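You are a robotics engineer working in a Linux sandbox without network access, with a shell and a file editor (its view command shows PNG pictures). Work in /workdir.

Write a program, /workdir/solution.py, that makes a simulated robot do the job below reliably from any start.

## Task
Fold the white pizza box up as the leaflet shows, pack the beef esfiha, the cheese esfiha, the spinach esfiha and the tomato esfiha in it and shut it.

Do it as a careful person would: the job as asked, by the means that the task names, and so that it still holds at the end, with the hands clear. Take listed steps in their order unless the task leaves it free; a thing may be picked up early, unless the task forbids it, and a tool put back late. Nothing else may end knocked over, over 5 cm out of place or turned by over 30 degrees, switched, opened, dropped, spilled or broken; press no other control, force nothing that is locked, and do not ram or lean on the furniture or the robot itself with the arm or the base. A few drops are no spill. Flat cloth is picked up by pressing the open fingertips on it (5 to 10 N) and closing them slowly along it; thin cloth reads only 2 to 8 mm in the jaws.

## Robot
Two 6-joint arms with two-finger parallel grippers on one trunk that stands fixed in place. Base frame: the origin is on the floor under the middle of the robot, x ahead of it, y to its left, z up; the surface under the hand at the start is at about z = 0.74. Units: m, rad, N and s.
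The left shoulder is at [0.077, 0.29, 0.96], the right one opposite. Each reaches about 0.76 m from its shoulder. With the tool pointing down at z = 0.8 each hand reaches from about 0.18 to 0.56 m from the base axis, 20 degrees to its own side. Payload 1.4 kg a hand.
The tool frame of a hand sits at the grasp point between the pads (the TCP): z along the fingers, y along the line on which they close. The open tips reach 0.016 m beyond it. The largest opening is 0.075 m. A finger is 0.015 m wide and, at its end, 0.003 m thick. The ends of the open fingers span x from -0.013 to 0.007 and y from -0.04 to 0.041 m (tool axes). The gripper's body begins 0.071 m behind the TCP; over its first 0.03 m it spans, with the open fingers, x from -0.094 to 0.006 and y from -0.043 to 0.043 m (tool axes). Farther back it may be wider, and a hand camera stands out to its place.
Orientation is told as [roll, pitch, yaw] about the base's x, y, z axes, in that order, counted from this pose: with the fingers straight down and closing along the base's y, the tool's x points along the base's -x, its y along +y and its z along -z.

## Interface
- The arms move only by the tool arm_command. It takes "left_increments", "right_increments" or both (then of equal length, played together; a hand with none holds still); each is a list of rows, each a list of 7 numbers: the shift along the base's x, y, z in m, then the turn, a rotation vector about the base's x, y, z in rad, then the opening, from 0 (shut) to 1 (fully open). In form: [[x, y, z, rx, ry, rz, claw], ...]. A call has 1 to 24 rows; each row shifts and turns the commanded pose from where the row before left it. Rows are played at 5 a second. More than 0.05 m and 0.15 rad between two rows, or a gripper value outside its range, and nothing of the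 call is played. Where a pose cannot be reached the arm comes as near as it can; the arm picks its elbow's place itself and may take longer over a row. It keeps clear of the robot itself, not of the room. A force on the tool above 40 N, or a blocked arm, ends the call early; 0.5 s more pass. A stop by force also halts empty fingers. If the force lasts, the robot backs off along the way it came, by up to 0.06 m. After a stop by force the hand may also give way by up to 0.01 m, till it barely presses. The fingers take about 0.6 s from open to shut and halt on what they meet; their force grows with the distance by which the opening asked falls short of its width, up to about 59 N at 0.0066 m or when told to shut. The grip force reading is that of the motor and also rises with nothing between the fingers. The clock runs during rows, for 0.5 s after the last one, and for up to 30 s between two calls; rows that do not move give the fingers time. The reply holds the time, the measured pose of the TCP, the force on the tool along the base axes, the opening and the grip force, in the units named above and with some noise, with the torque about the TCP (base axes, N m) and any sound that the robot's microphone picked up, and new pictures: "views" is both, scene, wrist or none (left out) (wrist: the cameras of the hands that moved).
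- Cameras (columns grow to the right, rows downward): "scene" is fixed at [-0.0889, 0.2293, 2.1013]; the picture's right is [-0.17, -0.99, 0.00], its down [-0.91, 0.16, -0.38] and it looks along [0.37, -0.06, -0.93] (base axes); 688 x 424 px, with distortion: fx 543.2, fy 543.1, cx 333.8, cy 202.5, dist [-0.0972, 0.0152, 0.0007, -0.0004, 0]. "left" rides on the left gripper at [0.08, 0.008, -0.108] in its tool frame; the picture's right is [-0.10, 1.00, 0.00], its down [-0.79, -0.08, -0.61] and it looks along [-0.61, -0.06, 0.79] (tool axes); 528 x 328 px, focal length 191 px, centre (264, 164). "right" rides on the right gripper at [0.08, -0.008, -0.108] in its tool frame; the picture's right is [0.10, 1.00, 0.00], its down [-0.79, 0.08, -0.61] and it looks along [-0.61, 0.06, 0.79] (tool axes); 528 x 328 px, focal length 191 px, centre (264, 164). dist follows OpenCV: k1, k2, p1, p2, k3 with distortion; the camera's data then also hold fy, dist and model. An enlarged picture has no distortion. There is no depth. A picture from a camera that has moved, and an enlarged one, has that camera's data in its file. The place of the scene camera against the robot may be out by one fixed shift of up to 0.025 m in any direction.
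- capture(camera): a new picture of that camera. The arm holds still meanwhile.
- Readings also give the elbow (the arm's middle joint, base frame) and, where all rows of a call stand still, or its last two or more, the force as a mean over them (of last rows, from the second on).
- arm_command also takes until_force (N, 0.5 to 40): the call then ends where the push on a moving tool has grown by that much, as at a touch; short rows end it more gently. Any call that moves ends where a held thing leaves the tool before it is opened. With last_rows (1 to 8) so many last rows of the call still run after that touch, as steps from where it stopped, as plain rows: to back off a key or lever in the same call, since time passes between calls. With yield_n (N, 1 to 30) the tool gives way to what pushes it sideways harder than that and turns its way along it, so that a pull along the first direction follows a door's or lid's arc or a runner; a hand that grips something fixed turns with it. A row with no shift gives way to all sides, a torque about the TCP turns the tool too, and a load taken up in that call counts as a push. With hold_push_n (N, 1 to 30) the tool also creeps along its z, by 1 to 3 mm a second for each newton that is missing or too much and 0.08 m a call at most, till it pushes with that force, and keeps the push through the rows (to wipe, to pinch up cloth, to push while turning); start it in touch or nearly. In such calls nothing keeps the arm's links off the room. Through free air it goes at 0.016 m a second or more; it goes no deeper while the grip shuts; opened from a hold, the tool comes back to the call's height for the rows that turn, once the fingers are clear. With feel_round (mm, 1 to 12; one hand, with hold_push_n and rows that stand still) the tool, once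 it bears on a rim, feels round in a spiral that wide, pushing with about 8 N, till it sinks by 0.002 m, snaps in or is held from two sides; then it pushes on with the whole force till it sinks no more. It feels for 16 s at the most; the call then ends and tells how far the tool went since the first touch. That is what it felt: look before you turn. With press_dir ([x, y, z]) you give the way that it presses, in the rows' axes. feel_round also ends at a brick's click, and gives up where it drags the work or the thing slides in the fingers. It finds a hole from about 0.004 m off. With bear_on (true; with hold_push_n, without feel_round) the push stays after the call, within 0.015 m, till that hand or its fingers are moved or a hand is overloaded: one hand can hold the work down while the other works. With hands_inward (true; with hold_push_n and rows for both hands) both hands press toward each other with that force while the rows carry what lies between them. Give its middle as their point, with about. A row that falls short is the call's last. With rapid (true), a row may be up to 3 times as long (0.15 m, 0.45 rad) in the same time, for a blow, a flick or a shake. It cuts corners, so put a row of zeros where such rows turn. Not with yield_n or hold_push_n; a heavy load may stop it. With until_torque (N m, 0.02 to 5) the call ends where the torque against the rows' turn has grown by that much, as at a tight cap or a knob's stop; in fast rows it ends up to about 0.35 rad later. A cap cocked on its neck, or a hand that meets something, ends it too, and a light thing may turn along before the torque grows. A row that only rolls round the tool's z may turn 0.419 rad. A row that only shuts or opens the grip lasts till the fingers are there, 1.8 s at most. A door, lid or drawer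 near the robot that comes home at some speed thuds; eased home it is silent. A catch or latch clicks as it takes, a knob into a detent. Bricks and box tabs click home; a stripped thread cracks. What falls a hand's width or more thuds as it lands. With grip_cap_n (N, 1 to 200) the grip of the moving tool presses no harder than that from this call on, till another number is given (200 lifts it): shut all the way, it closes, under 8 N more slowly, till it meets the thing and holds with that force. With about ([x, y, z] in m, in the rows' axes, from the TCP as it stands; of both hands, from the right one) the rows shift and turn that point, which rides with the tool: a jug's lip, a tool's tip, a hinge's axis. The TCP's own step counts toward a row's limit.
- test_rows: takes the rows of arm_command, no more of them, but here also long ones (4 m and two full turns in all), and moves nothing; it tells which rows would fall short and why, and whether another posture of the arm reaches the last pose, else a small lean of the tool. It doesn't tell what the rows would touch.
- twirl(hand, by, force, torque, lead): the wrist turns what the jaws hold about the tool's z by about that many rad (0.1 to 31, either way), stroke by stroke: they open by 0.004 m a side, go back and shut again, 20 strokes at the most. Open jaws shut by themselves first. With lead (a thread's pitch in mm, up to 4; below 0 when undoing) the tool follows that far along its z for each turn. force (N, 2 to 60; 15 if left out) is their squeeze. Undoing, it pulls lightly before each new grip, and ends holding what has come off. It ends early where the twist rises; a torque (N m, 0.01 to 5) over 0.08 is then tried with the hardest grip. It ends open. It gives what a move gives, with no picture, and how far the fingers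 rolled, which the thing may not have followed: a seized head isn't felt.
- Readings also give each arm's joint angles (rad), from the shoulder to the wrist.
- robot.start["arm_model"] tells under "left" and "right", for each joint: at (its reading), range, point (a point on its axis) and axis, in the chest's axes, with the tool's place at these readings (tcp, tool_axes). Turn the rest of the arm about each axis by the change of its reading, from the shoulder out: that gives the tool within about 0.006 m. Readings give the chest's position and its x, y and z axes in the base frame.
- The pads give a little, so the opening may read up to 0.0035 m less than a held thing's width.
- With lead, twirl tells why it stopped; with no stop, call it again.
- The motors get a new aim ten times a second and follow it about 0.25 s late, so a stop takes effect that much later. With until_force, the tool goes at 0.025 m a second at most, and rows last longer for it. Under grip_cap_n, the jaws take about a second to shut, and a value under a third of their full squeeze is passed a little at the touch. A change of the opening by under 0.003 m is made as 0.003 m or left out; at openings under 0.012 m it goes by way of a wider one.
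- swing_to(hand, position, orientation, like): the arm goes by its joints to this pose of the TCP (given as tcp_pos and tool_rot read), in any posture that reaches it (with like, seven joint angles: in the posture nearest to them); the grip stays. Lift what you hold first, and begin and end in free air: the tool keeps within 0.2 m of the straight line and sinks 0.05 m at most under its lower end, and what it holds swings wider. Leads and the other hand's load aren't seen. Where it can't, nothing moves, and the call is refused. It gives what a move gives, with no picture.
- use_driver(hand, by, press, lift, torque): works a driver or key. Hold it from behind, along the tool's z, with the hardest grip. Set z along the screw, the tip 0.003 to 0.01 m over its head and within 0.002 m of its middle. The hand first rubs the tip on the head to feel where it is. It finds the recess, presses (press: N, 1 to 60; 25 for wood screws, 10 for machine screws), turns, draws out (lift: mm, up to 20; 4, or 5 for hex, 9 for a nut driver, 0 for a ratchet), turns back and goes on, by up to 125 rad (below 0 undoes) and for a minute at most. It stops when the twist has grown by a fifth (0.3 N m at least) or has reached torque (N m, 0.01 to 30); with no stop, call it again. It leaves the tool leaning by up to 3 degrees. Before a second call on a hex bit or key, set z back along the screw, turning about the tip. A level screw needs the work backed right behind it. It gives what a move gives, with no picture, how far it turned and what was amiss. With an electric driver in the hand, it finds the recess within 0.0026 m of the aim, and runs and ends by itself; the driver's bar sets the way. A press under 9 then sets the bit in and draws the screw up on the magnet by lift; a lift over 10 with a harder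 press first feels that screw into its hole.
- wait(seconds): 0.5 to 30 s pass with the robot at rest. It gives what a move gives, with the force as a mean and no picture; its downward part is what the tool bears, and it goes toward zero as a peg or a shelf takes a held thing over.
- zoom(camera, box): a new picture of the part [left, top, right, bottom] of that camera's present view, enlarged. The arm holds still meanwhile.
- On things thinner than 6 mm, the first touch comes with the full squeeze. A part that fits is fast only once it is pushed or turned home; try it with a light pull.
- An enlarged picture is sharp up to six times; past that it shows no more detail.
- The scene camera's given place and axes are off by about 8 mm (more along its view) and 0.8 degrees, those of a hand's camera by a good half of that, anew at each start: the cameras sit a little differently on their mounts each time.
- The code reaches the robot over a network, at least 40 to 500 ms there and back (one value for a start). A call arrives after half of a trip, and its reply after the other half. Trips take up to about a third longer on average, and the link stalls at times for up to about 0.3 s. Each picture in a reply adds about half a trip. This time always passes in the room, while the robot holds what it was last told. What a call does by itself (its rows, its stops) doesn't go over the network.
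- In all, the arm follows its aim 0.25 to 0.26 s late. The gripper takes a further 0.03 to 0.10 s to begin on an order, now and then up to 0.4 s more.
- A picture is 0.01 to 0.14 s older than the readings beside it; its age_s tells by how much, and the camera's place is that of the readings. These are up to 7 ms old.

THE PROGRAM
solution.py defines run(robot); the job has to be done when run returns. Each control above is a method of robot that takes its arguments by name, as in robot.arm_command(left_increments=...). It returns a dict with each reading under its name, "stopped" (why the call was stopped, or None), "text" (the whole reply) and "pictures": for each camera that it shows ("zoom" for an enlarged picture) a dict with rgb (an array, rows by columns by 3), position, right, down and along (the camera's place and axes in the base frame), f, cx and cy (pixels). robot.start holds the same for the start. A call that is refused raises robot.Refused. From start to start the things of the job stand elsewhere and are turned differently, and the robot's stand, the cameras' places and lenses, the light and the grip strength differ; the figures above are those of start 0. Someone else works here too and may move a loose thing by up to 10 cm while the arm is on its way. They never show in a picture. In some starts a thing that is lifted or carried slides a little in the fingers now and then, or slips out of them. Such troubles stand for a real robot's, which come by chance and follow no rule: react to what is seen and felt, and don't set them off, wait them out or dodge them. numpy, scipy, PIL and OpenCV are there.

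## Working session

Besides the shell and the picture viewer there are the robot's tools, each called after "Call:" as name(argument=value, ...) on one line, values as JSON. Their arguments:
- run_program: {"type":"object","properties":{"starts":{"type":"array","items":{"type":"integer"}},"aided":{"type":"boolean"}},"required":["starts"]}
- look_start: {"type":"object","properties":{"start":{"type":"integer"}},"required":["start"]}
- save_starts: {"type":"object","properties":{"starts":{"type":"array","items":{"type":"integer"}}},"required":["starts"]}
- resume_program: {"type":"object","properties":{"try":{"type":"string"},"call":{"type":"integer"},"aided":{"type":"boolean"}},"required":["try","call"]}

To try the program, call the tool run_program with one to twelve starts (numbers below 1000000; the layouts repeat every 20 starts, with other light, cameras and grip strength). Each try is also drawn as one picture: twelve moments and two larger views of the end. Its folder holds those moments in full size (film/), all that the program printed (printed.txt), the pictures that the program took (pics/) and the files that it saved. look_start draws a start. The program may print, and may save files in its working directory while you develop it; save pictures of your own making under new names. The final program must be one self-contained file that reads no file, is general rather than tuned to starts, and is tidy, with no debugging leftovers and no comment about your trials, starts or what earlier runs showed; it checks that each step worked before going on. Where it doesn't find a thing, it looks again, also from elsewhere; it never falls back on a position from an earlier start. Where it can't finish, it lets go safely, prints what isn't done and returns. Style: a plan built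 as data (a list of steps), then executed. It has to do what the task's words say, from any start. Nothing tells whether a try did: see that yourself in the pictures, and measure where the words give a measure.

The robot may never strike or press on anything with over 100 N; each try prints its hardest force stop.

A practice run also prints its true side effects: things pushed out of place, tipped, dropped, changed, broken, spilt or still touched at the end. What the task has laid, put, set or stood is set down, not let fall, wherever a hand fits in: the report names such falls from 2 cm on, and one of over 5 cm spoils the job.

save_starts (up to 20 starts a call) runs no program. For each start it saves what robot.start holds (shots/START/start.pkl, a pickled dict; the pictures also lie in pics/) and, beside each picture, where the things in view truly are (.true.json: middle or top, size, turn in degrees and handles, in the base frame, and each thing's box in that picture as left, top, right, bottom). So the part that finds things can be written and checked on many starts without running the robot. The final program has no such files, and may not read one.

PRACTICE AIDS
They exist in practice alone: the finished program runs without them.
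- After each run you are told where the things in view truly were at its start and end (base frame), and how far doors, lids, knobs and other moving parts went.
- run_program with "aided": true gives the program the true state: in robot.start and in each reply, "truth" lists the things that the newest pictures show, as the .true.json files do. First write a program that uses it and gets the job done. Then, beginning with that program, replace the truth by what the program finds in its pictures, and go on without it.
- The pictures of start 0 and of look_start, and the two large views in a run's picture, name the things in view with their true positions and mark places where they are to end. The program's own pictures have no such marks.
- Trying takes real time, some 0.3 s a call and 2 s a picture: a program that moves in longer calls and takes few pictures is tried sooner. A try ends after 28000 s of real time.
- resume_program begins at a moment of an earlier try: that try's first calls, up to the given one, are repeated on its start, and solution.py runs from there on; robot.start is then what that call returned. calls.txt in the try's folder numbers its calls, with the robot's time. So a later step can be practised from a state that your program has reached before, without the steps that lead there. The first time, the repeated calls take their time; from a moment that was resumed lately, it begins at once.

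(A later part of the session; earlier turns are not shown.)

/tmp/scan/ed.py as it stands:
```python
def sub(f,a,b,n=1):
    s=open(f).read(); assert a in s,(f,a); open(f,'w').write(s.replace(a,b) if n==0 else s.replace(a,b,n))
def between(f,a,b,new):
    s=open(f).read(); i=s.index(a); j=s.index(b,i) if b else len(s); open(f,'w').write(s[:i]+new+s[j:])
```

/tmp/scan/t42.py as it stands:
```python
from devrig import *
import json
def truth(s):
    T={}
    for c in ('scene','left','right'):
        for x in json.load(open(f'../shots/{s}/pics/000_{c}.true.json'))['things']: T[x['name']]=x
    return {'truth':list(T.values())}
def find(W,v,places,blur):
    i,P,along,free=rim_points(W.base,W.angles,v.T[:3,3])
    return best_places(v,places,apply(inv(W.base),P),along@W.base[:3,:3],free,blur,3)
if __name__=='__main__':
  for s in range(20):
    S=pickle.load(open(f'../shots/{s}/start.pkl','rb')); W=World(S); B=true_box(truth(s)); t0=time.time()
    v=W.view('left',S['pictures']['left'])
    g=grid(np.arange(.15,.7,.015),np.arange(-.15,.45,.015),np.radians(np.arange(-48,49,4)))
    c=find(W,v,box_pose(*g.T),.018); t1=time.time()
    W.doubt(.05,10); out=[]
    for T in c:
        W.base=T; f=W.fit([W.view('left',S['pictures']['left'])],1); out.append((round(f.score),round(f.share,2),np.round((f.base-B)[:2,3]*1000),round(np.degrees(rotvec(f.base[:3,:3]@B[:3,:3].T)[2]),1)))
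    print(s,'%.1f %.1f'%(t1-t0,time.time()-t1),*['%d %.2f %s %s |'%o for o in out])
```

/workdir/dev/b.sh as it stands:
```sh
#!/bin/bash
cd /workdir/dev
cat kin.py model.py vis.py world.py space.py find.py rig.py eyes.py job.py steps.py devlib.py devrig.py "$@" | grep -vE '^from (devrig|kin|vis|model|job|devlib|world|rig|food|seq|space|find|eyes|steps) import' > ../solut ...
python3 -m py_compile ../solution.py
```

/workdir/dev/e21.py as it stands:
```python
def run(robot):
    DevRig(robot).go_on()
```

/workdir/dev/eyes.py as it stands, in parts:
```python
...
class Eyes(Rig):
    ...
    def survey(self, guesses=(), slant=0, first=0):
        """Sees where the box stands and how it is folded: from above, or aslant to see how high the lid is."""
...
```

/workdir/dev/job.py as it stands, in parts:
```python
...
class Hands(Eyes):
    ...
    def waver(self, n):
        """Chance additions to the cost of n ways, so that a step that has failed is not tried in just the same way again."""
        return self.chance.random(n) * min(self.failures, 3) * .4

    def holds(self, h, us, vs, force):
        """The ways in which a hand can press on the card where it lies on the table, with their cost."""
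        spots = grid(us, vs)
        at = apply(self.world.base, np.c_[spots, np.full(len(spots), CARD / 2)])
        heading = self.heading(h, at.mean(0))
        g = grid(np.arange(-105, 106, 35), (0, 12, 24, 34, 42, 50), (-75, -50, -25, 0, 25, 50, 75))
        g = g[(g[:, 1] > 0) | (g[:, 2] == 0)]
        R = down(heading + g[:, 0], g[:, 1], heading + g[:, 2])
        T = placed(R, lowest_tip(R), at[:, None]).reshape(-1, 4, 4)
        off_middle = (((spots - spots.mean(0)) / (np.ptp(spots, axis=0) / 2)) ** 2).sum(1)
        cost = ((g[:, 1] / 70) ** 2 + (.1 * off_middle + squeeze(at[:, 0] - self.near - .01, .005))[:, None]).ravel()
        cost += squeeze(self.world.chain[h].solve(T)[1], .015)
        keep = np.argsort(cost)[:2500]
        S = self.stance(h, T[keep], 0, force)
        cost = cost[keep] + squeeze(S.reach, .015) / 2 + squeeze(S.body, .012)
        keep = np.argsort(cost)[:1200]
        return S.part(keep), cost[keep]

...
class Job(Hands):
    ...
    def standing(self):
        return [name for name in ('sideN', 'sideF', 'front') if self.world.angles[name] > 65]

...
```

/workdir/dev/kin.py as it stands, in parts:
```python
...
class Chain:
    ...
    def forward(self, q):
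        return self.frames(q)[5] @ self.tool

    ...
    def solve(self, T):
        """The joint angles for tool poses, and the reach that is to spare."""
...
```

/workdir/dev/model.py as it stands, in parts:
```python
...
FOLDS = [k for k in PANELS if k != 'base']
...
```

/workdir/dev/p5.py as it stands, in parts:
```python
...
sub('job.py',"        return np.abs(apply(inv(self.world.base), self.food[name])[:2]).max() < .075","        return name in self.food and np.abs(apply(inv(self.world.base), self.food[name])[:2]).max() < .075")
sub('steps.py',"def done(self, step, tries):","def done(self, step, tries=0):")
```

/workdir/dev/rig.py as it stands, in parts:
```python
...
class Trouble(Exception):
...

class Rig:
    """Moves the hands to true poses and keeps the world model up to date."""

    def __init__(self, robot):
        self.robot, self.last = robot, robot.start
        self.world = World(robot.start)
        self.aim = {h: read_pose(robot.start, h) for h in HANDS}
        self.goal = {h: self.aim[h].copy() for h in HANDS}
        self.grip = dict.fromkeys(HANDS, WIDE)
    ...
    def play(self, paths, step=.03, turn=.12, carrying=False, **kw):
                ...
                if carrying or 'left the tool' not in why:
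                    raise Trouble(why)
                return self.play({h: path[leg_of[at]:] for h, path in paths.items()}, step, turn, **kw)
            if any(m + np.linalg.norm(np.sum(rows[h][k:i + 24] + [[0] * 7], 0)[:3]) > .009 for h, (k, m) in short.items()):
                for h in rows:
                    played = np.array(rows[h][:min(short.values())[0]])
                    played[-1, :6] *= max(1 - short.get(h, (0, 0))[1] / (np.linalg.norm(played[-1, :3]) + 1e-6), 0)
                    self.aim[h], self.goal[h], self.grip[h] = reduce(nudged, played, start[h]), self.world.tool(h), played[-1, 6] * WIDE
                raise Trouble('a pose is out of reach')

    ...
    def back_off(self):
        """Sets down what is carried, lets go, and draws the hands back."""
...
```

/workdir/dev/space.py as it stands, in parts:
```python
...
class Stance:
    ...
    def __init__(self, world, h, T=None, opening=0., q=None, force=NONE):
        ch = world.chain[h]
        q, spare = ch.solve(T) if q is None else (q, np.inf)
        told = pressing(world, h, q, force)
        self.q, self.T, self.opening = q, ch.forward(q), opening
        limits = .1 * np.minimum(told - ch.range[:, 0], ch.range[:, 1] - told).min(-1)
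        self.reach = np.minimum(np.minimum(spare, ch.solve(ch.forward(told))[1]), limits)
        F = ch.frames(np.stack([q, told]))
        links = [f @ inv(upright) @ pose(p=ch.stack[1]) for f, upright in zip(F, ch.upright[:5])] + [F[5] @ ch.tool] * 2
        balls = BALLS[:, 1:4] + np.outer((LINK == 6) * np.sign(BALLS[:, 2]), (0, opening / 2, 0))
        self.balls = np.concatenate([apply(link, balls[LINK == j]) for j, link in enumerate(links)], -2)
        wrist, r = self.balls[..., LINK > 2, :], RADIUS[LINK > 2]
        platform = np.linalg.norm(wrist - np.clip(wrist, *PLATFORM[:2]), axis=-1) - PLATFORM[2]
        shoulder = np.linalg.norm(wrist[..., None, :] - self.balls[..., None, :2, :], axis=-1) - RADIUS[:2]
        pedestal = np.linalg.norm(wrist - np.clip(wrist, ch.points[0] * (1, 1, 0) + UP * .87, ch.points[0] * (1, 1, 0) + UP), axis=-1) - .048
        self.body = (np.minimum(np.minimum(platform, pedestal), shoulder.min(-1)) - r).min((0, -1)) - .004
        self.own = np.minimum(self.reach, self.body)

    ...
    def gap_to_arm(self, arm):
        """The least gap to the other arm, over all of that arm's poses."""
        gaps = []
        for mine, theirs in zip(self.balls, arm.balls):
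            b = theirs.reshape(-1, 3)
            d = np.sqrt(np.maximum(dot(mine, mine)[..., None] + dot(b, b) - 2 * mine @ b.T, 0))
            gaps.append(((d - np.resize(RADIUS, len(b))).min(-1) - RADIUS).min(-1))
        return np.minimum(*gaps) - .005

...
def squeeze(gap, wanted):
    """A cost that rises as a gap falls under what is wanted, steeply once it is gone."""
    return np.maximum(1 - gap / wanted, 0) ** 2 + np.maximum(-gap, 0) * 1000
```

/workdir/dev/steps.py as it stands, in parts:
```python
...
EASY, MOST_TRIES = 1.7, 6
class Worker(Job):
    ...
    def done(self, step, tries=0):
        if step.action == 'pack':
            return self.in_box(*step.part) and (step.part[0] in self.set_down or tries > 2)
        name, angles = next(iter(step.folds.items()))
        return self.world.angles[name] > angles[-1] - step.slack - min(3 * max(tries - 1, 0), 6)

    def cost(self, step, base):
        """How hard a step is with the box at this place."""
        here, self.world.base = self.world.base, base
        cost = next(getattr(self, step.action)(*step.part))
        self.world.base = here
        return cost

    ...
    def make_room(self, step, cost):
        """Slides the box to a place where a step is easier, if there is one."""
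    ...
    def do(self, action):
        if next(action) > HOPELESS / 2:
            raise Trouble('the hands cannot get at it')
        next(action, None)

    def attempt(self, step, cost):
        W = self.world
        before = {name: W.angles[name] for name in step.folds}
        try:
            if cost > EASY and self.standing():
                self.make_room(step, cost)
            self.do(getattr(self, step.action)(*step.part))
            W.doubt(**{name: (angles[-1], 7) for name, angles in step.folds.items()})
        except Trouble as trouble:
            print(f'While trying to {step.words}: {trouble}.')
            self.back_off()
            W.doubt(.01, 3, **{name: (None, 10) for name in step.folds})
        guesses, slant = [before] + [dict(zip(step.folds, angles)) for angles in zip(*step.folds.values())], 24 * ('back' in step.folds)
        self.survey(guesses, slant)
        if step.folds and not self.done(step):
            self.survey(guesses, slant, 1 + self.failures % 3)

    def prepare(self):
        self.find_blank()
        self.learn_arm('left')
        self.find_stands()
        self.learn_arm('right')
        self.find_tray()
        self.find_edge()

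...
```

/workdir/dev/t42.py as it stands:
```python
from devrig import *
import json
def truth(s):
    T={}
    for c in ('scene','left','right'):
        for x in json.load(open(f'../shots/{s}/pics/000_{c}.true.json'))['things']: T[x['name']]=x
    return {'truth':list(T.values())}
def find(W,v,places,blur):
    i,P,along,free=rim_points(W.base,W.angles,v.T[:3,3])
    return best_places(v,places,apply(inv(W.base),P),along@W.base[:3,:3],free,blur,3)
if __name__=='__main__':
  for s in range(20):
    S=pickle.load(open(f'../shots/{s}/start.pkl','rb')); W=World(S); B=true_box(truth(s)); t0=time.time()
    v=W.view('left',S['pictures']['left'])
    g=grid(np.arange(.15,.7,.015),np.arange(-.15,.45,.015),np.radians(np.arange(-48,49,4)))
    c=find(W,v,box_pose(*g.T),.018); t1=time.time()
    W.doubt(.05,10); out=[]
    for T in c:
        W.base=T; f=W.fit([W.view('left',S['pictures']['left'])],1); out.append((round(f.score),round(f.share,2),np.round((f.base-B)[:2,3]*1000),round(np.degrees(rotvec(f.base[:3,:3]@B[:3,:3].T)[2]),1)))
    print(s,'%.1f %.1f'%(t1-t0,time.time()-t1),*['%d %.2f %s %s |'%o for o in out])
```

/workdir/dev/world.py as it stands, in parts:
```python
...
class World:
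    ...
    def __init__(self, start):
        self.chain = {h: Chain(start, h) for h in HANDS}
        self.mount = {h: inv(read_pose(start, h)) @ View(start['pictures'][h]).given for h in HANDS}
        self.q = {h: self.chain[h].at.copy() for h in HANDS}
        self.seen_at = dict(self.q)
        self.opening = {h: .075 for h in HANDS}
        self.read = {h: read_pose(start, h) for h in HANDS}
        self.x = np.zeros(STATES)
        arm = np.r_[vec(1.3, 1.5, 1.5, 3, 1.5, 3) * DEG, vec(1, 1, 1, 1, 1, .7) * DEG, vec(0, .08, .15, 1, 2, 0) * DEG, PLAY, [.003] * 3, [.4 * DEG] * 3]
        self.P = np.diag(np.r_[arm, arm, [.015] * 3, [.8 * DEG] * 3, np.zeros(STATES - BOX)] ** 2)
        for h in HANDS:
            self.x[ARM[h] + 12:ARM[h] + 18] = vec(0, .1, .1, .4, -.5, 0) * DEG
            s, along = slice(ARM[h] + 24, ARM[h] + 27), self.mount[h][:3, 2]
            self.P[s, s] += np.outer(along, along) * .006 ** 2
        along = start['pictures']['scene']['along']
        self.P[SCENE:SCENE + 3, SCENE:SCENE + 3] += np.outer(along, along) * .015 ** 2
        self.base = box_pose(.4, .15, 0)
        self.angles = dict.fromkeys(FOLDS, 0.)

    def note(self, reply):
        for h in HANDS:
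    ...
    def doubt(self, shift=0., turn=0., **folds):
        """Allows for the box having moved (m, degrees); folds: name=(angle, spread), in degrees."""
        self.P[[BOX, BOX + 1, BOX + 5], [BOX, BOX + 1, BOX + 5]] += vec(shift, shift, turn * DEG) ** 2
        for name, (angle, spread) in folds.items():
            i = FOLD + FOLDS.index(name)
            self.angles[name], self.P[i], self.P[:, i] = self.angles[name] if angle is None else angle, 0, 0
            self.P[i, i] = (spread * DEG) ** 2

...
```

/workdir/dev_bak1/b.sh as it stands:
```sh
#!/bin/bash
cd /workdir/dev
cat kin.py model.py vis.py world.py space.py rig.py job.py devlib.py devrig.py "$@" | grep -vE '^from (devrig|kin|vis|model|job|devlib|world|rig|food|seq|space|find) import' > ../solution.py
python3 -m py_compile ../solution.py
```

```bash
cd /workdir/dev; python3 - <<'E'
from ed import *
sub('world.py',"""        self.angles = dict.fromkeys(FOLDS, 0.)
""","""        self.angles = dict.fromkeys(FOLDS, 0.)
        self.caution = 0
""")
sub('space.py',"- r).min((0, -1)) - .004","- r).min((0, -1)) - .005 - world.caution")
sub('space.py',"""        self.q, self.T, self.opening = q, ch.forward(q), opening""","""        self.q, self.T, self.opening, self.caution = q, ch.forward(q), opening, world.caution""")
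sub('space.py',"return np.minimum(*gaps) - .005","return np.minimum(*gaps) - .005 - self.caution")
sub('space.py',"ch.solve(ch.forward(told))[1]), limits)","ch.solve(ch.forward(told))[1]), limits) - world.caution")
sub('job.py',"cost = cost[keep] + squeeze(S.reach, .015) / 2 + squeeze(S.body, .012)","cost = cost[keep] + squeeze(S.reach, .015) / 2 + squeeze(S.body, .014) + self.waver(len(keep)) / 2")
between('steps.py',"    def attempt(","    def prepare(","""    def attempt(self, step, cost):
        W, caution = self.world, 0
        before = {name: W.angles[name] for name in step.folds}
        try:
            if cost > EASY and self.standing():
                self.make_room(step, cost)
            self.do(getattr(self, step.action)(*step.part))
            W.doubt(**{name: (angles[-1], 7) for name, angles in step.folds.items()})
        except Trouble as trouble:
            print(f'While trying to {step.words}: {trouble}.')
            caution = (W.caution + .004) * isinstance(trouble, OutOfReach)
            self.back_off()
            W.doubt(.01, 3, **{name: (None, 10) for name in step.folds})
        W.caution = 0
        guesses, slant = [before] + [dict(zip(step.folds, angles)) for angles in zip(*step.folds.values())], 24 * ('back' in step.folds)
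        self.survey(guesses, slant)
        if step.folds and not self.done(step):
            self.survey(guesses, slant, 1 + self.failures % 3)
        W.caution = caution

""")
sub('rig.py',"""class Rig:""","""class OutOfReach(Trouble):
    pass


class Rig:""")
sub('rig.py',"raise Trouble('a pose is out of reach')","raise OutOfReach('a pose is out of reach')")
E
cat t47.py; sed -n 1,60p dry.py; nproc
```

```text
from dry import *
from t42 import truth
import sys
E=[.205,.155,.155,.305,.155,.255,.305,.205,.255,.255,.355,.305,.305,.155,.255,.255,.305,.155,.205,.255]
def setup(s):
    A=Dry(Fake(s)); T=things(truth(s)); A.world.base=true_box(truth(s)); A.near,A.far=E[s],E[s]+.39
    A.food={k:vec(*T[k+' esfiha']['centre'][:2],FOOD_FLOOR) for k in FILLINGS if k+' esfiha' in T}
    if 'esfiha tray' in T: t=T['esfiha tray']; A.tray=box_pose(*t['centre'][:2],(t['yaw']+90)*DEG)
    A.world.see_tips=lambda *a: True
    return A
if __name__=='__main__':
  for s in map(int,sys.argv[1:]):
    print('#########',s); A=setup(s); A.mute+=('pinched','gripped','shift','scoop')
    try: A.learn_arm('left'); A.learn_arm('right')
    except Trouble as e: print('calib',e)
    A.go_on(0)
from devrig import *
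class Fake:
    def __init__(s,n): s.start=pickle.load(open(f'/workdir/shots/{n}/start.pkl','rb'))
class Dry(DevRig):
    loud=True; packing=False
    def carry(s,*a):
        s.packing=True; DevRig.carry(s,*a); s.packing=False
    """No robot: the arms do just what they are told."""
    def call(s,name,**kw):
        s.n+=1
        for h in HANDS: s.world.q[h]=s.world.chain[h].solve(s.aim[h])[0]; s.world.read[h]=s.aim[h].copy()
        s.reply={}; s.last={**s.last,'right_opening':.054 if s.packing else .0022,'left_opening':.0022}; return {'stopped':None,'text':'','pictures':{'zoom':None}}
    def feel(s,*a): pass
    def prise(s,*a): pass
    def see(s,*a): pass
    def picture(s,h): pass
    def locate(s,*a): return True
    def food_in(s,v): return s.food
    def mark(s,name): s.p('==',name,'%.0fs'%(time.time()-s.t0))
    def save(s): pass
2
```

```bash
cd /workdir/dev; (python3 t47.py 0 3 10 17 | grep -E '####|GAVE|BACK|== end|Error' | tr '\n' ' ' ) & (python3 t47.py 1 8 12 19 | grep -E '####|GAVE|BACK|== end|Error' | tr '\n' ' '); wait; ./b.sh e21.py
```

```text
######### 0 == end 51s ######### 3 == end 60s ######### 10 138 BACK OFF the wall does not roll over 169 BACK OFF the wall does not roll over 200 BACK OFF the wall does not roll over == end 82s ######### 17 == end 87s ######### 1 == end 68s ######### 8 == end 68s ######### 12 == end 90s ######### 19 == end 66s 
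```

```bash
cd /workdir/dev; python3 t47.py 10 | cut -c1-150 | sed -n 1,60p | grep -vE '^[0-9]+ box' | sed -n 10,40p; grep -n roll trace.txt | head -14 | cut -c1-140
```

```text
67 plan ('left', [0.6, 1.47], array([  0., -12., -10., 158.]), array([  56.7, -174.5])) 
== fold in the near back ear 0.1 32s
80 plan ('left', [0.13, 30.0], array([  1., -12., -10., 164.]), array([   5.6, -126.9])) 
== fold in the far front ear 1.9 35s
94 plan (0.0, 'left', 'sideN', array([1., 0., 0.])) 
102 plan ('left', [1.04, 30.0], array([  0.,   0.,  20., 164.]), array([   1.6, -177.4])) 
== roll the front wall over the ears 0.4 46s
115 plan (0.40705318327550044, array([ 0.,  1., 10., 15., 20.]), array([-0.4, 39.3])) 
While trying to roll the front wall over the ears: the wall does not roll over.
138 BACK OFF the wall does not roll over
== roll the front wall over the ears 0.4 48s
146 plan (0.5661502639956013, array([ 0.,  1., 10., 15., 20.]), array([-2.8, 35.7])) 
While trying to roll the front wall over the ears: the wall does not roll over.
169 BACK OFF the wall does not roll over
== roll the front wall over the ears 0.4 50s
177 plan (0.7458316255676608, array([20.,  1.,  5., 15., 20.]), array([-28.2,  35.1])) 
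While trying to roll the front wall over the ears: the wall does not roll over.
200 BACK OFF the wall does not roll over
== roll the front wall over the ears 2.4 53s
208 plan (0.19, 'left', 'sideF', array([1., 0., 0.])) 
216 plan (0.5378509404505855, array([20.,  1., 10., 15., 10.]), array([-20.9,  64.4])) 
== fold in the far wing 1.0 58s
280 plan ('left', [0.96], array([ 25.,   1.,  10., -15.]), array([ -9.3, 193.9])) 
== fold in the near wing 5.7 61s
294 plan (0.0, 'left', 'sideN', array([1., 0., 0.])) 
303 plan ('left', [1.21], array([30.,  0.,  5., 15.]), array([-19.2, 219.8])) 
== raise the back wall and the lid 30.0 69s
317 plan (0.0, 'left', 'sideN', array([1., 0., 0.])) 
326 plan (0.8091064438370021, array([ 40.,   0.,  10., -15.]), array([-5.3,  2.1])) 
== fold in the flap 0.4 76s
41:== roll the front wall over the ears 0.4 46s
52:130 roll r [   5.6 -195.8   41.3] F [-1. -0. -0.] (array([0., 0.]), 0.0022, 0.2)  
53:131 roll r [   6.1 -150.9   74.4] F [-1. -0. -0.] (array([6., 4.]), 0.0022, 0.2)  
54:132 roll r [   4.2 -105.9   83.1] F [-1. -0. -0.] (array([10.,  5.]), 0.0022, 0.2)  
55:133 roll r [  1.3 -90.5  78.9] F [-1. -0. -0.] (array([12.,  4.]), 0.0022, 0.2)  
56:134 roll r [  0.8 -88.6  67. ] F [-1. -0. -0.] (array([ 5., -1.]), 0.0022, 0.2)  
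57:135 roll r [ -0.1 -88.9  51.8] F [-1. -0. -0.] (array([-1., -5.]), 0.0022, 0.2)  
58:136 roll r [ -0.5 -93.   36.1] F [-1. -0. -0.] (array([-8., -8.]), 0.0022, 0.2)  
59:137 roll r [  -1.3 -100.4   26. ] F [-1. -0. -0.] (array([-15., -10.]), 0.0022, 0.2)  
60:138 roll r [  -0.5 -102.4   22.7] F [-1. -0. -0.] (array([-19.,  -9.]), 0.0022, 0.2)  
61:138 BACK OFF the wall does not roll over
64:== roll the front wall over the ears 0.4 48s
75:161 roll r [   5.6 -195.8   41.3] F [-1. -0. -0.] (array([0., 0.]), 0.0022, 0.2)  
76:162 roll r [   6.1 -150.9   74.4] F [-1. -0. -0.] (array([6., 4.]), 0.0022, 0.2)  
```

Call:
run_program(starts=[42,44,45,47,49,50,52,53,39,21,31,28], aided=true)

```text
start 42: the program ran to its end; ended at 1623 s after 815 calls; force stops 0; side effects: none; picture: runs/079_start42/film.png
truly, at the start (base frame, m): white pizza box middle [0.276, 0.16, 0.741], turned 9.0 degrees; beef esfiha middle [0.431, -0.145, 0.752], turned 109.0 degrees; white pizza box inside top [0.276, 0.161, 0.743], turned 9.0 degrees; cheese esfiha middle [0.385, -0.22, 0.752], turned 179.0 degrees; spinach esfiha middle [0.302, -0.19, 0.752], turned -111.0 degrees; tomato esfiha middle [0.256, -0.265, 0.752], turned -41.0 degrees; white pizza box front wall middle [0.296, 0.041, 0.741], turned to -0.0 degrees (shut 90.0, open 0.0); white pizza box wall top middle [0.3, 0.014, 0.741], turned to -0.0 degrees (shut 90.0, open 0.0); white pizza box inner wall middle [0.305, -0.013, 0.741], turned to 0.0 degrees (shut 90.0, open 0.0); white pizza box left front ear middle [0.182, 0.02, 0.741], turned to -0.0 degrees (shut 90.0, open 0.0); white pizza box right front ear middle [0.41, 0.058, 0.741], turned to -0.0 degrees (shut 90.0, open 0.0);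 white pizza box left side middle [0.162, 0.141, 0.741], turned to 0.0 degrees (shut 90.0, open 0.0); esfiha tray middle [0.344, -0.205, 0.744], turned 109.0 degrees; white pizza box right side middle [0.39, 0.179, 0.741], turned to 0.0 degrees (shut 90.0, open 0.0); white pizza box back wall middle [0.256, 0.279, 0.741], turned to -0.0 degrees (shut 90.0, open 0.0); white pizza box right back ear middle [0.37, 0.297, 0.741], turned to 0.0 degrees (shut 90.0, open 0.0)
truly, at the end (base frame, m): white pizza box middle [0.349, 0.097, 0.741], turned -1.0 degrees; white pizza box left back ear middle [0.285, 0.191, 0.766], turned to 89.7 degrees (shut 90.0, open 0.0); white pizza box back wall middle [0.35, 0.195, 0.766], turned to 87.6 degrees (shut 90.0, open 0.0); white pizza box left lid wing middle [0.262, 0.103, 0.767], turned to 90.7 degrees (shut 90.0, open 0.0); white pizza box lid middle [0.349, 0.104, 0.786], turned to 94.4 degrees (shut 90.0, open 0.0); white pizza box left side middle [0.257, 0.098, 0.766], turned to 89.6 degrees (shut 90.0, open 0.0); white pizza box right back ear middle [0.414, 0.19, 0.766], turned to 89.4 degrees (shut 90.0, open 0.0); esfiha tray middle [0.343, -0.205, 0.744], turned 109.0 degrees; white pizza box wall top middle [0.347, 0.004, 0.79], turned to 81.7 degrees (shut 90.0, open 0.0); white pizza box right side middle [0.44, 0.096, 0.766], turned to 89.6 degrees (shut 90.0, open 0.0); white pizza box inner wall middle [0.347, 0.007, 0.767], turned to 97.4 degrees (shut 90.0, open 0.0); white pizza box front wall middle [0.347, 0.0, 0.766], turned to 89.5 degrees (shut 90.0, open 0.0)
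truly, parts that move: white pizza box front wall turns from 90 (shut) to 0 (open) degrees: -0 at the start, -2.6 to 90.8 on the way, 89.5 at the end; white pizza box wall top turns from 90 (shut) to 0 (open) degrees: -0 at the start, -0.4 to 97.2 on the way, 81.7 at the end; white pizza box inner wall turns from 90 (shut) to 0 (open) degrees: 0 at the start, 0 to 109.4 on the way, 97.4 at the end; white pizza box left front ear turns from 90 (shut) to 0 (open) degrees: -0 at the start, -27.9 to 150.5 on the way, 89.6 at the end; white pizza box right front ear turns from 90 (shut) to 0 (open) degrees: -0 at the start, -28.2 to 157.6 on the way, 89.6 at the end; white pizza box left side turns from 90 (shut) to 0 (open) degrees: 0 at the start, 0 to 146.5 on the way, 89.6 at the end; white pizza box right side turns from 90 (shut) to 0 (open) degrees: 0 at the start, 0 to 146.8 on the way, 89.6 at the end; white pizza box back wall turns from 90 (shut) to 0 (open) degrees: -0 at the start, -1.1 to 90.5 on the way, 87.6 at the end
While trying to fold in the far back ear: the card is not between the fingers.
While trying to fold in the far back ear: the card is not between the fingers.
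While trying to fold in the far back ear: the card is not between the fingers.
While trying to fold in the far wing: the edge slipped off the finger.
While trying to fold in the far wing: the edge slipped off the finger.
While trying to fold in the far wing: the edge slipped off the finger.
TIME 1310 cpu 141 sim 1623 {'arm_command': 923, 'wait': 122, 'capture': 63, 'zoom': 2}

start 44: the program ran to its end; ended at 1617 s after 743 calls; force stops 0; side effects: none; picture: runs/079_start44/film.png
truly, at the start (base frame, m): white pizza box middle [0.304, 0.214, 0.741], turned -24.0 degrees; beef esfiha middle [0.242, -0.148, 0.752], turned -86.0 degrees; white pizza box inside top [0.305, 0.216, 0.743], turned -24.0 degrees; cheese esfiha middle [0.305, -0.087, 0.752], turned -16.0 degrees; spinach esfiha middle [0.377, -0.138, 0.752], turned 54.0 degrees; tomato esfiha middle [0.441, -0.077, 0.752], turned 124.0 degrees; esfiha tray middle [0.341, -0.113, 0.744], turned -86.0 degrees; white pizza box front wall middle [0.255, 0.104, 0.741], turned to -0.0 degrees (shut 90.0, open 0.0); white pizza box wall top middle [0.244, 0.079, 0.741], turned to -0.0 degrees (shut 90.0, open 0.0); white pizza box right front ear middle [0.359, 0.055, 0.741], turned to -0.0 degrees (shut 90.0, open 0.0); white pizza box right side middle [0.41, 0.167, 0.741], turned to 0.0 degrees (shut 90.0, open 0.0); white pizza box inner wall middle [0.233, 0.054, 0.741], turned to 0.0 degrees (shut 90.0, open 0.0); white pizza box left front ear middle [0.149, 0.15, 0.741], turned to -0.0 degrees (shut 90.0, open 0.0); white pizza box left side middle [0.198, 0.261, 0.741], turned to 0.0 degrees (shut 90.0, open 0.0); white pizza box back wall middle [0.353, 0.325, 0.741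], turned to -0.0 degrees (shut 90.0, open 0.0); pizza box leaflet middle [0.656, -0.048, 0.873], turned -88.0 degrees
truly, at the end (base frame, m): white pizza box middle [0.36, 0.091, 0.741], turned 12.0 degrees; white pizza box left back ear middle [0.277, 0.168, 0.766], turned to 89.5 degrees (shut 90.0, open 0.0); white pizza box back wall middle [0.339, 0.186, 0.766], turned to 87.5 degrees (shut 90.0, open 0.0); white pizza box left lid wing middle [0.273, 0.077, 0.767], turned to 89.3 degrees (shut 90.0, open 0.0); white pizza box lid middle [0.358, 0.097, 0.786], turned to 94.5 degrees (shut 90.0, open 0.0); white pizza box left side middle [0.27, 0.071, 0.766], turned to 89.6 degrees (shut 90.0, open 0.0); white pizza box right back ear middle [0.403, 0.196, 0.766], turned to 89.6 degrees (shut 90.0, open 0.0); white pizza box right lid wing middle [0.443, 0.113, 0.767], turned to 93.7 degrees (shut 90.0, open 0.0); white pizza box wall top middle [0.379, -0.001, 0.79], turned to 86.3 degrees (shut 90.0, open 0.0); white pizza box right side middle [0.449, 0.11, 0.766], turned to 89.6 degrees (shut 90.0, open 0.0); white pizza box inner wall middle [0.379, 0.003, 0.766], turned to 92.9 degrees (shut 90.0, open 0.0); white pizza box front wall middle [0.38, -0.004, 0.766], turned to 89.4 degrees (shut 90.0, open 0.0); esfiha tray middle [0.337, -0.115, 0.744], turned -85.0 degrees
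truly, parts that move: white pizza box front wall turns from 90 (shut) to 0 (open) degrees: -0 at the start, -2.2 to 90.6 on the way, 89.4 at the end; white pizza box wall top turns from 90 (shut) to 0 (open) degrees: -0 at the start, -0.4 to 97.5 on the way, 86.3 at the end; white pizza box right front ear turns from 90 (shut) to 0 (open) degrees: -0 at the start, -27.7 to 158.3 on the way, 89.6 at the end; white pizza box right side turns from 90 (shut) to 0 (open) degrees: 0 at the start, 0 to 146.1 on the way, 89.6 at the end; white pizza box inner wall turns from 90 (shut) to 0 (open) degrees: 0 at the start, 0 to 99.8 on the way, 92.9 at the end; white pizza box left front ear turns from 90 (shut) to 0 (open) degrees: -0 at the start, -32.9 to 160.1 on the way, 89.6 at the end; white pizza box left side turns from 90 (shut) to 0 (open) degrees: 0 at the start, 0 to 147.9 on the way, 89.6 at the end; white pizza box back wall turns from 90 (shut) to 0 (open) degrees: -0 at the start, -0.8 to 90.5 on the way, 87.5 at the end
While trying to fold in the far wing: the edge slipped off the finger.
While trying to fold in the far wing: the edge slipped off the finger.
TIME 1349 cpu 121 sim 1617 {'arm_command': 986, 'wait': 111, 'capture': 65, 'zoom': 2}

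start 45: the program ran to its end; ended at 1538 s after 849 calls; force stops 0; side effects: none; picture: runs/079_start45/film.png
truly, at the start (base frame, m): white pizza box middle [0.507, 0.164, 0.741], turned -1.0 degrees; beef esfiha middle [0.556, -0.124, 0.752], turned 78.0 degrees; white pizza box inside top [0.507, 0.166, 0.743], turned -1.0 degrees; cheese esfiha middle [0.478, -0.165, 0.752], turned 148.0 degrees; spinach esfiha middle [0.423, -0.096, 0.752], turned -142.0 degrees; tomato esfiha middle [0.345, -0.137, 0.752], turned -72.0 degrees; white pizza box left side middle [0.391, 0.166, 0.741], turned to 0.0 degrees (shut 90.0, open 0.0); white pizza box left front ear middle [0.389, 0.044, 0.741], turned to -0.0 degrees (shut 90.0, open 0.0); white pizza box left back ear middle [0.394, 0.286, 0.741], turned to 0.0 degrees (shut 90.0, open 0.0); white pizza box front wall middle [0.505, 0.043, 0.741], turned to -0.0 degrees (shut 90.0, open 0.0); white pizza box wall top middle [0.504, 0.016, 0.741], turned to -0.0 degrees (shut 90.0, open 0.0); white pizza box inner wall middle [0.503, -0.011, 0.741], turned to 0.0 degrees (shut 90.0, open 0.0); white pizza box back wall middle [0.509, 0.285, 0.741], turned to -0.0 degrees (shut 90.0, open 0.0); white pizza box left lid wing middle [0.406, 0.405, 0.741], turned to 0.0 degrees (shut 90.0, open 0.0); esfiha tray middle [0.451, -0.131, 0.744], turned 78.0 degrees; white pizza box right side middle [0.623, 0.161, 0.741], turned to 0.0 degrees (shut 90.0, open 0.0)
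truly, at the end (base frame, m): white pizza box middle [0.373, 0.106, 0.741], turned -2.0 degrees; white pizza box inside top [0.373, 0.108, 0.743], turned -2.0 degrees; white pizza box left back ear middle [0.312, 0.202, 0.766], turned to 89.5 degrees (shut 90.0, open 0.0); white pizza box back wall middle [0.377, 0.203, 0.766], turned to 88.5 degrees (shut 90.0, open 0.0); white pizza box left lid wing middle [0.286, 0.113, 0.767], turned to 89.6 degrees (shut 90.0, open 0.0); white pizza box left side middle [0.281, 0.109, 0.766], turned to 89.5 degrees (shut 90.0, open 0.0); white pizza box lid middle [0.373, 0.112, 0.786], turned to 93.5 degrees (shut 90.0, open 0.0); white pizza box right back ear middle [0.441, 0.196, 0.766], turned to 90.9 degrees (shut 90.0, open 0.0); white pizza box wall top middle [0.37, 0.013, 0.79], turned to 79.6 degrees (shut 90.0, open 0.0); white pizza box right side middle [0.465, 0.103, 0.766], turned to 89.5 degrees (shut 90.0, open 0.0); white pizza box lid flap middle [0.37, 0.021, 0.763], turned to 86.5 degrees (shut 90.0, open 0.0); white pizza box inner wall middle [0.37, 0.016, 0.767], turned to 99.4 degrees (shut 90.0, open 0.0); white pizza box front wall middle [0.369, 0.009, 0.766], turned to 89.5 degrees (shut 90.0, open 0.0); white pizza box right front ear middle [0.432, 0.01, 0.766], turned to 89.6 degrees (shut 90.0, open 0.0); esfiha tray middle [0.451, -0.131, 0.744], turned 78.0 degrees
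truly, parts that move: white pizza box left side turns from 90 (shut) to 0 (open) degrees: 0 at the start, 0 to 146.4 on the way, 89.5 at the end; white pizza box left front ear turns from 90 (shut) to 0 (open) degrees: -0 at the start, -27.9 to 158.8 on the way, 89.6 at the end; white pizza box left back ear turns from 90 (shut) to 0 (open) degrees: 0 at the start, -27.9 to 163.5 on the way, 89.5 at the end; white pizza box front wall turns from 90 (shut) to 0 (open) degrees: -0 at the start, -2.2 to 90.6 on the way, 89.5 at the end; white pizza box wall top turns from 90 (shut) to 0 (open) degrees: -0 at the start, -0.4 to 97.3 on the way, 79.6 at the end; white pizza box inner wall turns from 90 (shut) to 0 (open) degrees: 0 at the start, 0 to 109.6 on the way, 99.4 at the end; white pizza box back wall turns from 90 (shut) to 0 (open) degrees: -0 at the start, -1.4 to 90.5 on the way, 88.5 at the end; white pizza box left lid wing turns from 90 (shut) to 0 (open) degrees: 0 at the start, 0 to 162.1 on the way, 89.6 at the end
While trying to fold in the far wing: the edge slipped off the finger.
While trying to pack the beef esfiha: it is not where it was.
While trying to pack the beef esfiha: it is not where it was.
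While trying to pack the beef esfiha: it is not where it was.
TIME 1310 cpu 140 sim 1538 {'arm_command': 891, 'wait': 131, 'capture': 78, 'zoom': 2}

start 47: the program ran to its end; ended at 1295 s after 657 calls; force stops 0; side effects: none; picture: runs/079_start47/film.png
truly, at the start (base frame, m): white pizza box middle [0.377, 0.209, 0.741], turned -1.0 degrees; beef esfiha middle [0.501, -0.133, 0.752], turned 68.0 degrees; white pizza box inside top [0.377, 0.211, 0.743], turned -1.0 degrees; cheese esfiha middle [0.417, -0.159, 0.752], turned 138.0 degrees; spinach esfiha middle [0.376, -0.081, 0.752], turned -152.0 degrees; tomato esfiha middle [0.291, -0.107, 0.752], turned -82.0 degrees; esfiha tray middle [0.396, -0.12, 0.744], turned 68.0 degrees; white pizza box left side middle [0.261, 0.211, 0.741], turned to 0.0 degrees (shut 90.0, open 0.0); white pizza box left front ear middle [0.259, 0.089, 0.741], turned to -0.0 degrees (shut 90.0, open 0.0); white pizza box front wall middle [0.375, 0.088, 0.741], turned to -0.0 degrees (shut 90.0, open 0.0); white pizza box inner wall middle [0.374, 0.034, 0.741], turned to 0.0 degrees (shut 90.0, open 0.0); white pizza box wall top middle [0.374, 0.061, 0.741], turned to -0.0 degrees (shut 90.0, open 0.0); white pizza box left back ear middle [0.264, 0.332, 0.741], turned to 0.0 degrees (shut 90.0, open 0.0); white pizza box back wall middle [0.379, 0.33, 0.741], turned to -0.0 degrees (shut 90.0, open 0.0); white pizza box right side middle [0.493, 0.207, 0.741], turned to 0.0 degrees (shut 90.0, open 0.0); white pizza box right front ear middle [0.49, 0.085, 0.741], turned to -0.0 degrees (shut 90.0, open 0.0)
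truly, at the end (base frame, m): white pizza box middle [0.348, 0.108, 0.741], turned -14.0 degrees; white pizza box inside top [0.349, 0.109, 0.743], turned -14.0 degrees; white pizza box left back ear middle [0.309, 0.214, 0.766], turned to 89.4 degrees (shut 90.0, open 0.0); white pizza box back wall middle [0.372, 0.202, 0.766], turned to 88.1 degrees (shut 90.0, open 0.0); white pizza box left lid wing middle [0.265, 0.133, 0.767], turned to 90.7 degrees (shut 90.0, open 0.0); white pizza box left side middle [0.26, 0.13, 0.766], turned to 89.5 degrees (shut 90.0, open 0.0); white pizza box lid middle [0.35, 0.114, 0.786], turned to 94.0 degrees (shut 90.0, open 0.0); white pizza box right back ear middle [0.434, 0.182, 0.766], turned to 90.0 degrees (shut 90.0, open 0.0); white pizza box wall top middle [0.326, 0.017, 0.79], turned to 79.7 degrees (shut 90.0, open 0.0); white pizza box right lid wing middle [0.433, 0.09, 0.767], turned to 92.4 degrees (shut 90.0, open 0.0); white pizza box right side middle [0.437, 0.085, 0.766], turned to 89.5 degrees (shut 90.0, open 0.0); white pizza box lid flap middle [0.328, 0.025, 0.763], turned to 85.9 degrees (shut 90.0, open 0.0); white pizza box inner wall middle [0.327, 0.021, 0.767], turned to 99.3 degrees (shut 90.0, open 0.0); white pizza box front wall middle [0.325, 0.014, 0.766], turned to 89.5 degrees (shut 90.0, open 0.0); esfiha tray middle [0.396, -0.12, 0.744], turned 68.0 degrees
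truly, parts that move: white pizza box left side turns from 90 (shut) to 0 (open) degrees: 0 at the start, 0 to 145.5 on the way, 89.5 at the end; white pizza box left front ear turns from 90 (shut) to 0 (open) degrees: -0 at the start, -26.2 to 160.7 on the way, 89.6 at the end; white pizza box front wall turns from 90 (shut) to 0 (open) degrees: -0 at the start, -0.6 to 90.7 on the way, 89.5 at the end; white pizza box inner wall turns from 90 (shut) to 0 (open) degrees: 0 at the start, 0 to 108.8 on the way, 99.3 at the end; white pizza box wall top turns from 90 (shut) to 0 (open) degrees: -0 at the start, -0.4 to 97.3 on the way, 79.7 at the end; white pizza box left back ear turns from 90 (shut) to 0 (open) degrees: 0 at the start, -26.2 to 163 on the way, 89.4 at the end; white pizza box back wall turns from 90 (shut) to 0 (open) degrees: -0 at the start, -0.5 to 90.5 on the way, 88.1 at the end; white pizza box right side turns from 90 (shut) to 0 (open) degrees: 0 at the start, 0 to 145.5 on the way, 89.5 at the end
While trying to pack the beef esfiha: stopped in row 9 (right hand): the held thing left the tool; the commanded pose is now the measured one.
TIME 1139 cpu 104 sim 1294 {'arm_command': 812, 'wait': 108, 'capture': 52, 'zoom': 2}

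start 49: the program ran to its end; ended at 1196 s after 620 calls; force stops 0; side effects: none; picture: runs/079_start49/film.png
truly, at the start (base frame, m): white pizza box middle [0.387, 0.103, 0.741], turned -14.0 degrees; beef esfiha middle [0.379, -0.26, 0.752], turned -77.0 degrees; white pizza box inside top [0.387, 0.105, 0.743], turned -14.0 degrees; cheese esfiha middle [0.433, -0.19, 0.752], turned -7.0 degrees; spinach esfiha middle [0.512, -0.229, 0.752], turned 63.0 degrees; tomato esfiha middle [0.565, -0.159, 0.752], turned 133.0 degrees; white pizza box left front ear middle [0.245, 0.012, 0.741], turned to -0.0 degrees (shut 90.0, open 0.0); white pizza box left side middle [0.275, 0.131, 0.741], turned to 0.0 degrees (shut 90.0, open 0.0); white pizza box front wall middle [0.358, -0.014, 0.741], turned to -0.0 degrees (shut 90.0, open 0.0); white pizza box wall top middle [0.351, -0.041, 0.741], turned to -0.0 degrees (shut 90.0, open 0.0); white pizza box inner wall middle [0.345, -0.067, 0.741], turned to 0.0 degrees (shut 90.0, open 0.0); white pizza box left back ear middle [0.304, 0.248, 0.741], turned to 0.0 degrees (shut 90.0, open 0.0); esfiha tray middle [0.472, -0.209, 0.744], turned -77.0 degrees; white pizza box back wall middle [0.416, 0.22, 0.741], turned to -0.0 degrees (shut 90.0, open 0.0); white pizza box right front ear middle [0.47, -0.043, 0.741], turned to -0.0 degrees (shut 90.0, open 0.0); white pizza box right side middle [0.499, 0.075, 0.741], turned to 0.0 degrees (shut 90.0, open 0.0)
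truly, at the end (base frame, m): white pizza box middle [0.37, 0.095, 0.741], turned -1.0 degrees; white pizza box inside top [0.37, 0.097, 0.743], turned -1.0 degrees; white pizza box left back ear middle [0.307, 0.19, 0.766], turned to 89.5 degrees (shut 90.0, open 0.0); white pizza box back wall middle [0.371, 0.193, 0.766], turned to 88.3 degrees (shut 90.0, open 0.0); white pizza box left lid wing middle [0.283, 0.1, 0.767], turned to 91.5 degrees (shut 90.0, open 0.0); white pizza box lid middle [0.37, 0.102, 0.786], turned to 93.7 degrees (shut 90.0, open 0.0); white pizza box left side middle [0.278, 0.097, 0.766], turned to 89.5 degrees (shut 90.0, open 0.0); white pizza box right back ear middle [0.436, 0.187, 0.766], turned to 90.8 degrees (shut 90.0, open 0.0); white pizza box wall top middle [0.369, 0.002, 0.79], turned to 80.4 degrees (shut 90.0, open 0.0); white pizza box right side middle [0.462, 0.094, 0.766], turned to 89.5 degrees (shut 90.0, open 0.0); white pizza box inner wall middle [0.369, 0.006, 0.767], turned to 98.6 degrees (shut 90.0, open 0.0); white pizza box front wall middle [0.368, -0.002, 0.766], turned to 89.5 degrees (shut 90.0, open 0.0); esfiha tray middle [0.472, -0.209, 0.744], turned -77.0 degrees
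truly, parts that move: white pizza box left front ear turns from 90 (shut) to 0 (open) degrees: -0 at the start, -28 to 160.7 on the way, 89.6 at the end; white pizza box left side turns from 90 (shut) to 0 (open) degrees: 0 at the start, 0 to 146.8 on the way, 89.5 at the end; white pizza box front wall turns from 90 (shut) to 0 (open) degrees: -0 at the start, -0.1 to 90.8 on the way, 89.5 at the end; white pizza box wall top turns from 90 (shut) to 0 (open) degrees: -0 at the start, -0.4 to 97.2 on the way, 80.4 at the end; white pizza box inner wall turns from 90 (shut) to 0 (open) degrees: 0 at the start, 0 to 108.9 on the way, 98.6 at the end; white pizza box left back ear turns from 90 (shut) to 0 (open) degrees: 0 at the start, -28 to 162.6 on the way, 89.5 at the end; white pizza box back wall turns from 90 (shut) to 0 (open) degrees: -0 at the start, -1.8 to 90.5 on the way, 88.3 at the end; white pizza box right front ear turns from 90 (shut) to 0 (open) degrees: -0 at the start, -28.1 to 156 on the way, 89.6 at the end
TIME 1009 cpu 101 sim 1195 {'arm_command': 709, 'wait': 96, 'capture': 48, 'zoom': 2}

start 50: the program ran to its end; ended at 2186 s after 1260 calls; force stops 1, the hardest at 44 N; side effects: none; picture: runs/079_start50/film.png
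truly, at the start (base frame, m): white pizza box middle [0.51, 0.199, 0.741], turned 18.0 degrees; beef esfiha middle [0.468, -0.176, 0.752], turned -85.0 degrees; white pizza box inside top [0.51, 0.201, 0.743], turned 18.0 degrees; cheese esfiha middle [0.531, -0.115, 0.752], turned -15.0 degrees; spinach esfiha middle [0.604, -0.165, 0.752], turned 55.0 degrees; tomato esfiha middle [0.667, -0.104, 0.752], turned 125.0 degrees; white pizza box left side middle [0.4, 0.164, 0.741], turned to 0.0 degrees (shut 90.0, open 0.0); white pizza box left front ear middle [0.438, 0.047, 0.741], turned to -0.0 degrees (shut 90.0, open 0.0); white pizza box left back ear middle [0.364, 0.278, 0.741], turned to 0.0 degrees (shut 90.0, open 0.0); white pizza box front wall middle [0.547, 0.084, 0.741], turned to -0.0 degrees (shut 90.0, open 0.0); white pizza box wall top middle [0.556, 0.058, 0.741], turned to -0.0 degrees (shut 90.0, open 0.0); white pizza box inner wall middle [0.564, 0.033, 0.741], turned to 0.0 degrees (shut 90.0, open 0.0); white pizza box back wall middle [0.473, 0.314, 0.741], turned to -0.0 degrees (shut 90.0, open 0.0); white pizza box left lid wing middle [0.336, 0.395, 0.741], turned to 0.0 degrees (shut 90.0, open 0.0)
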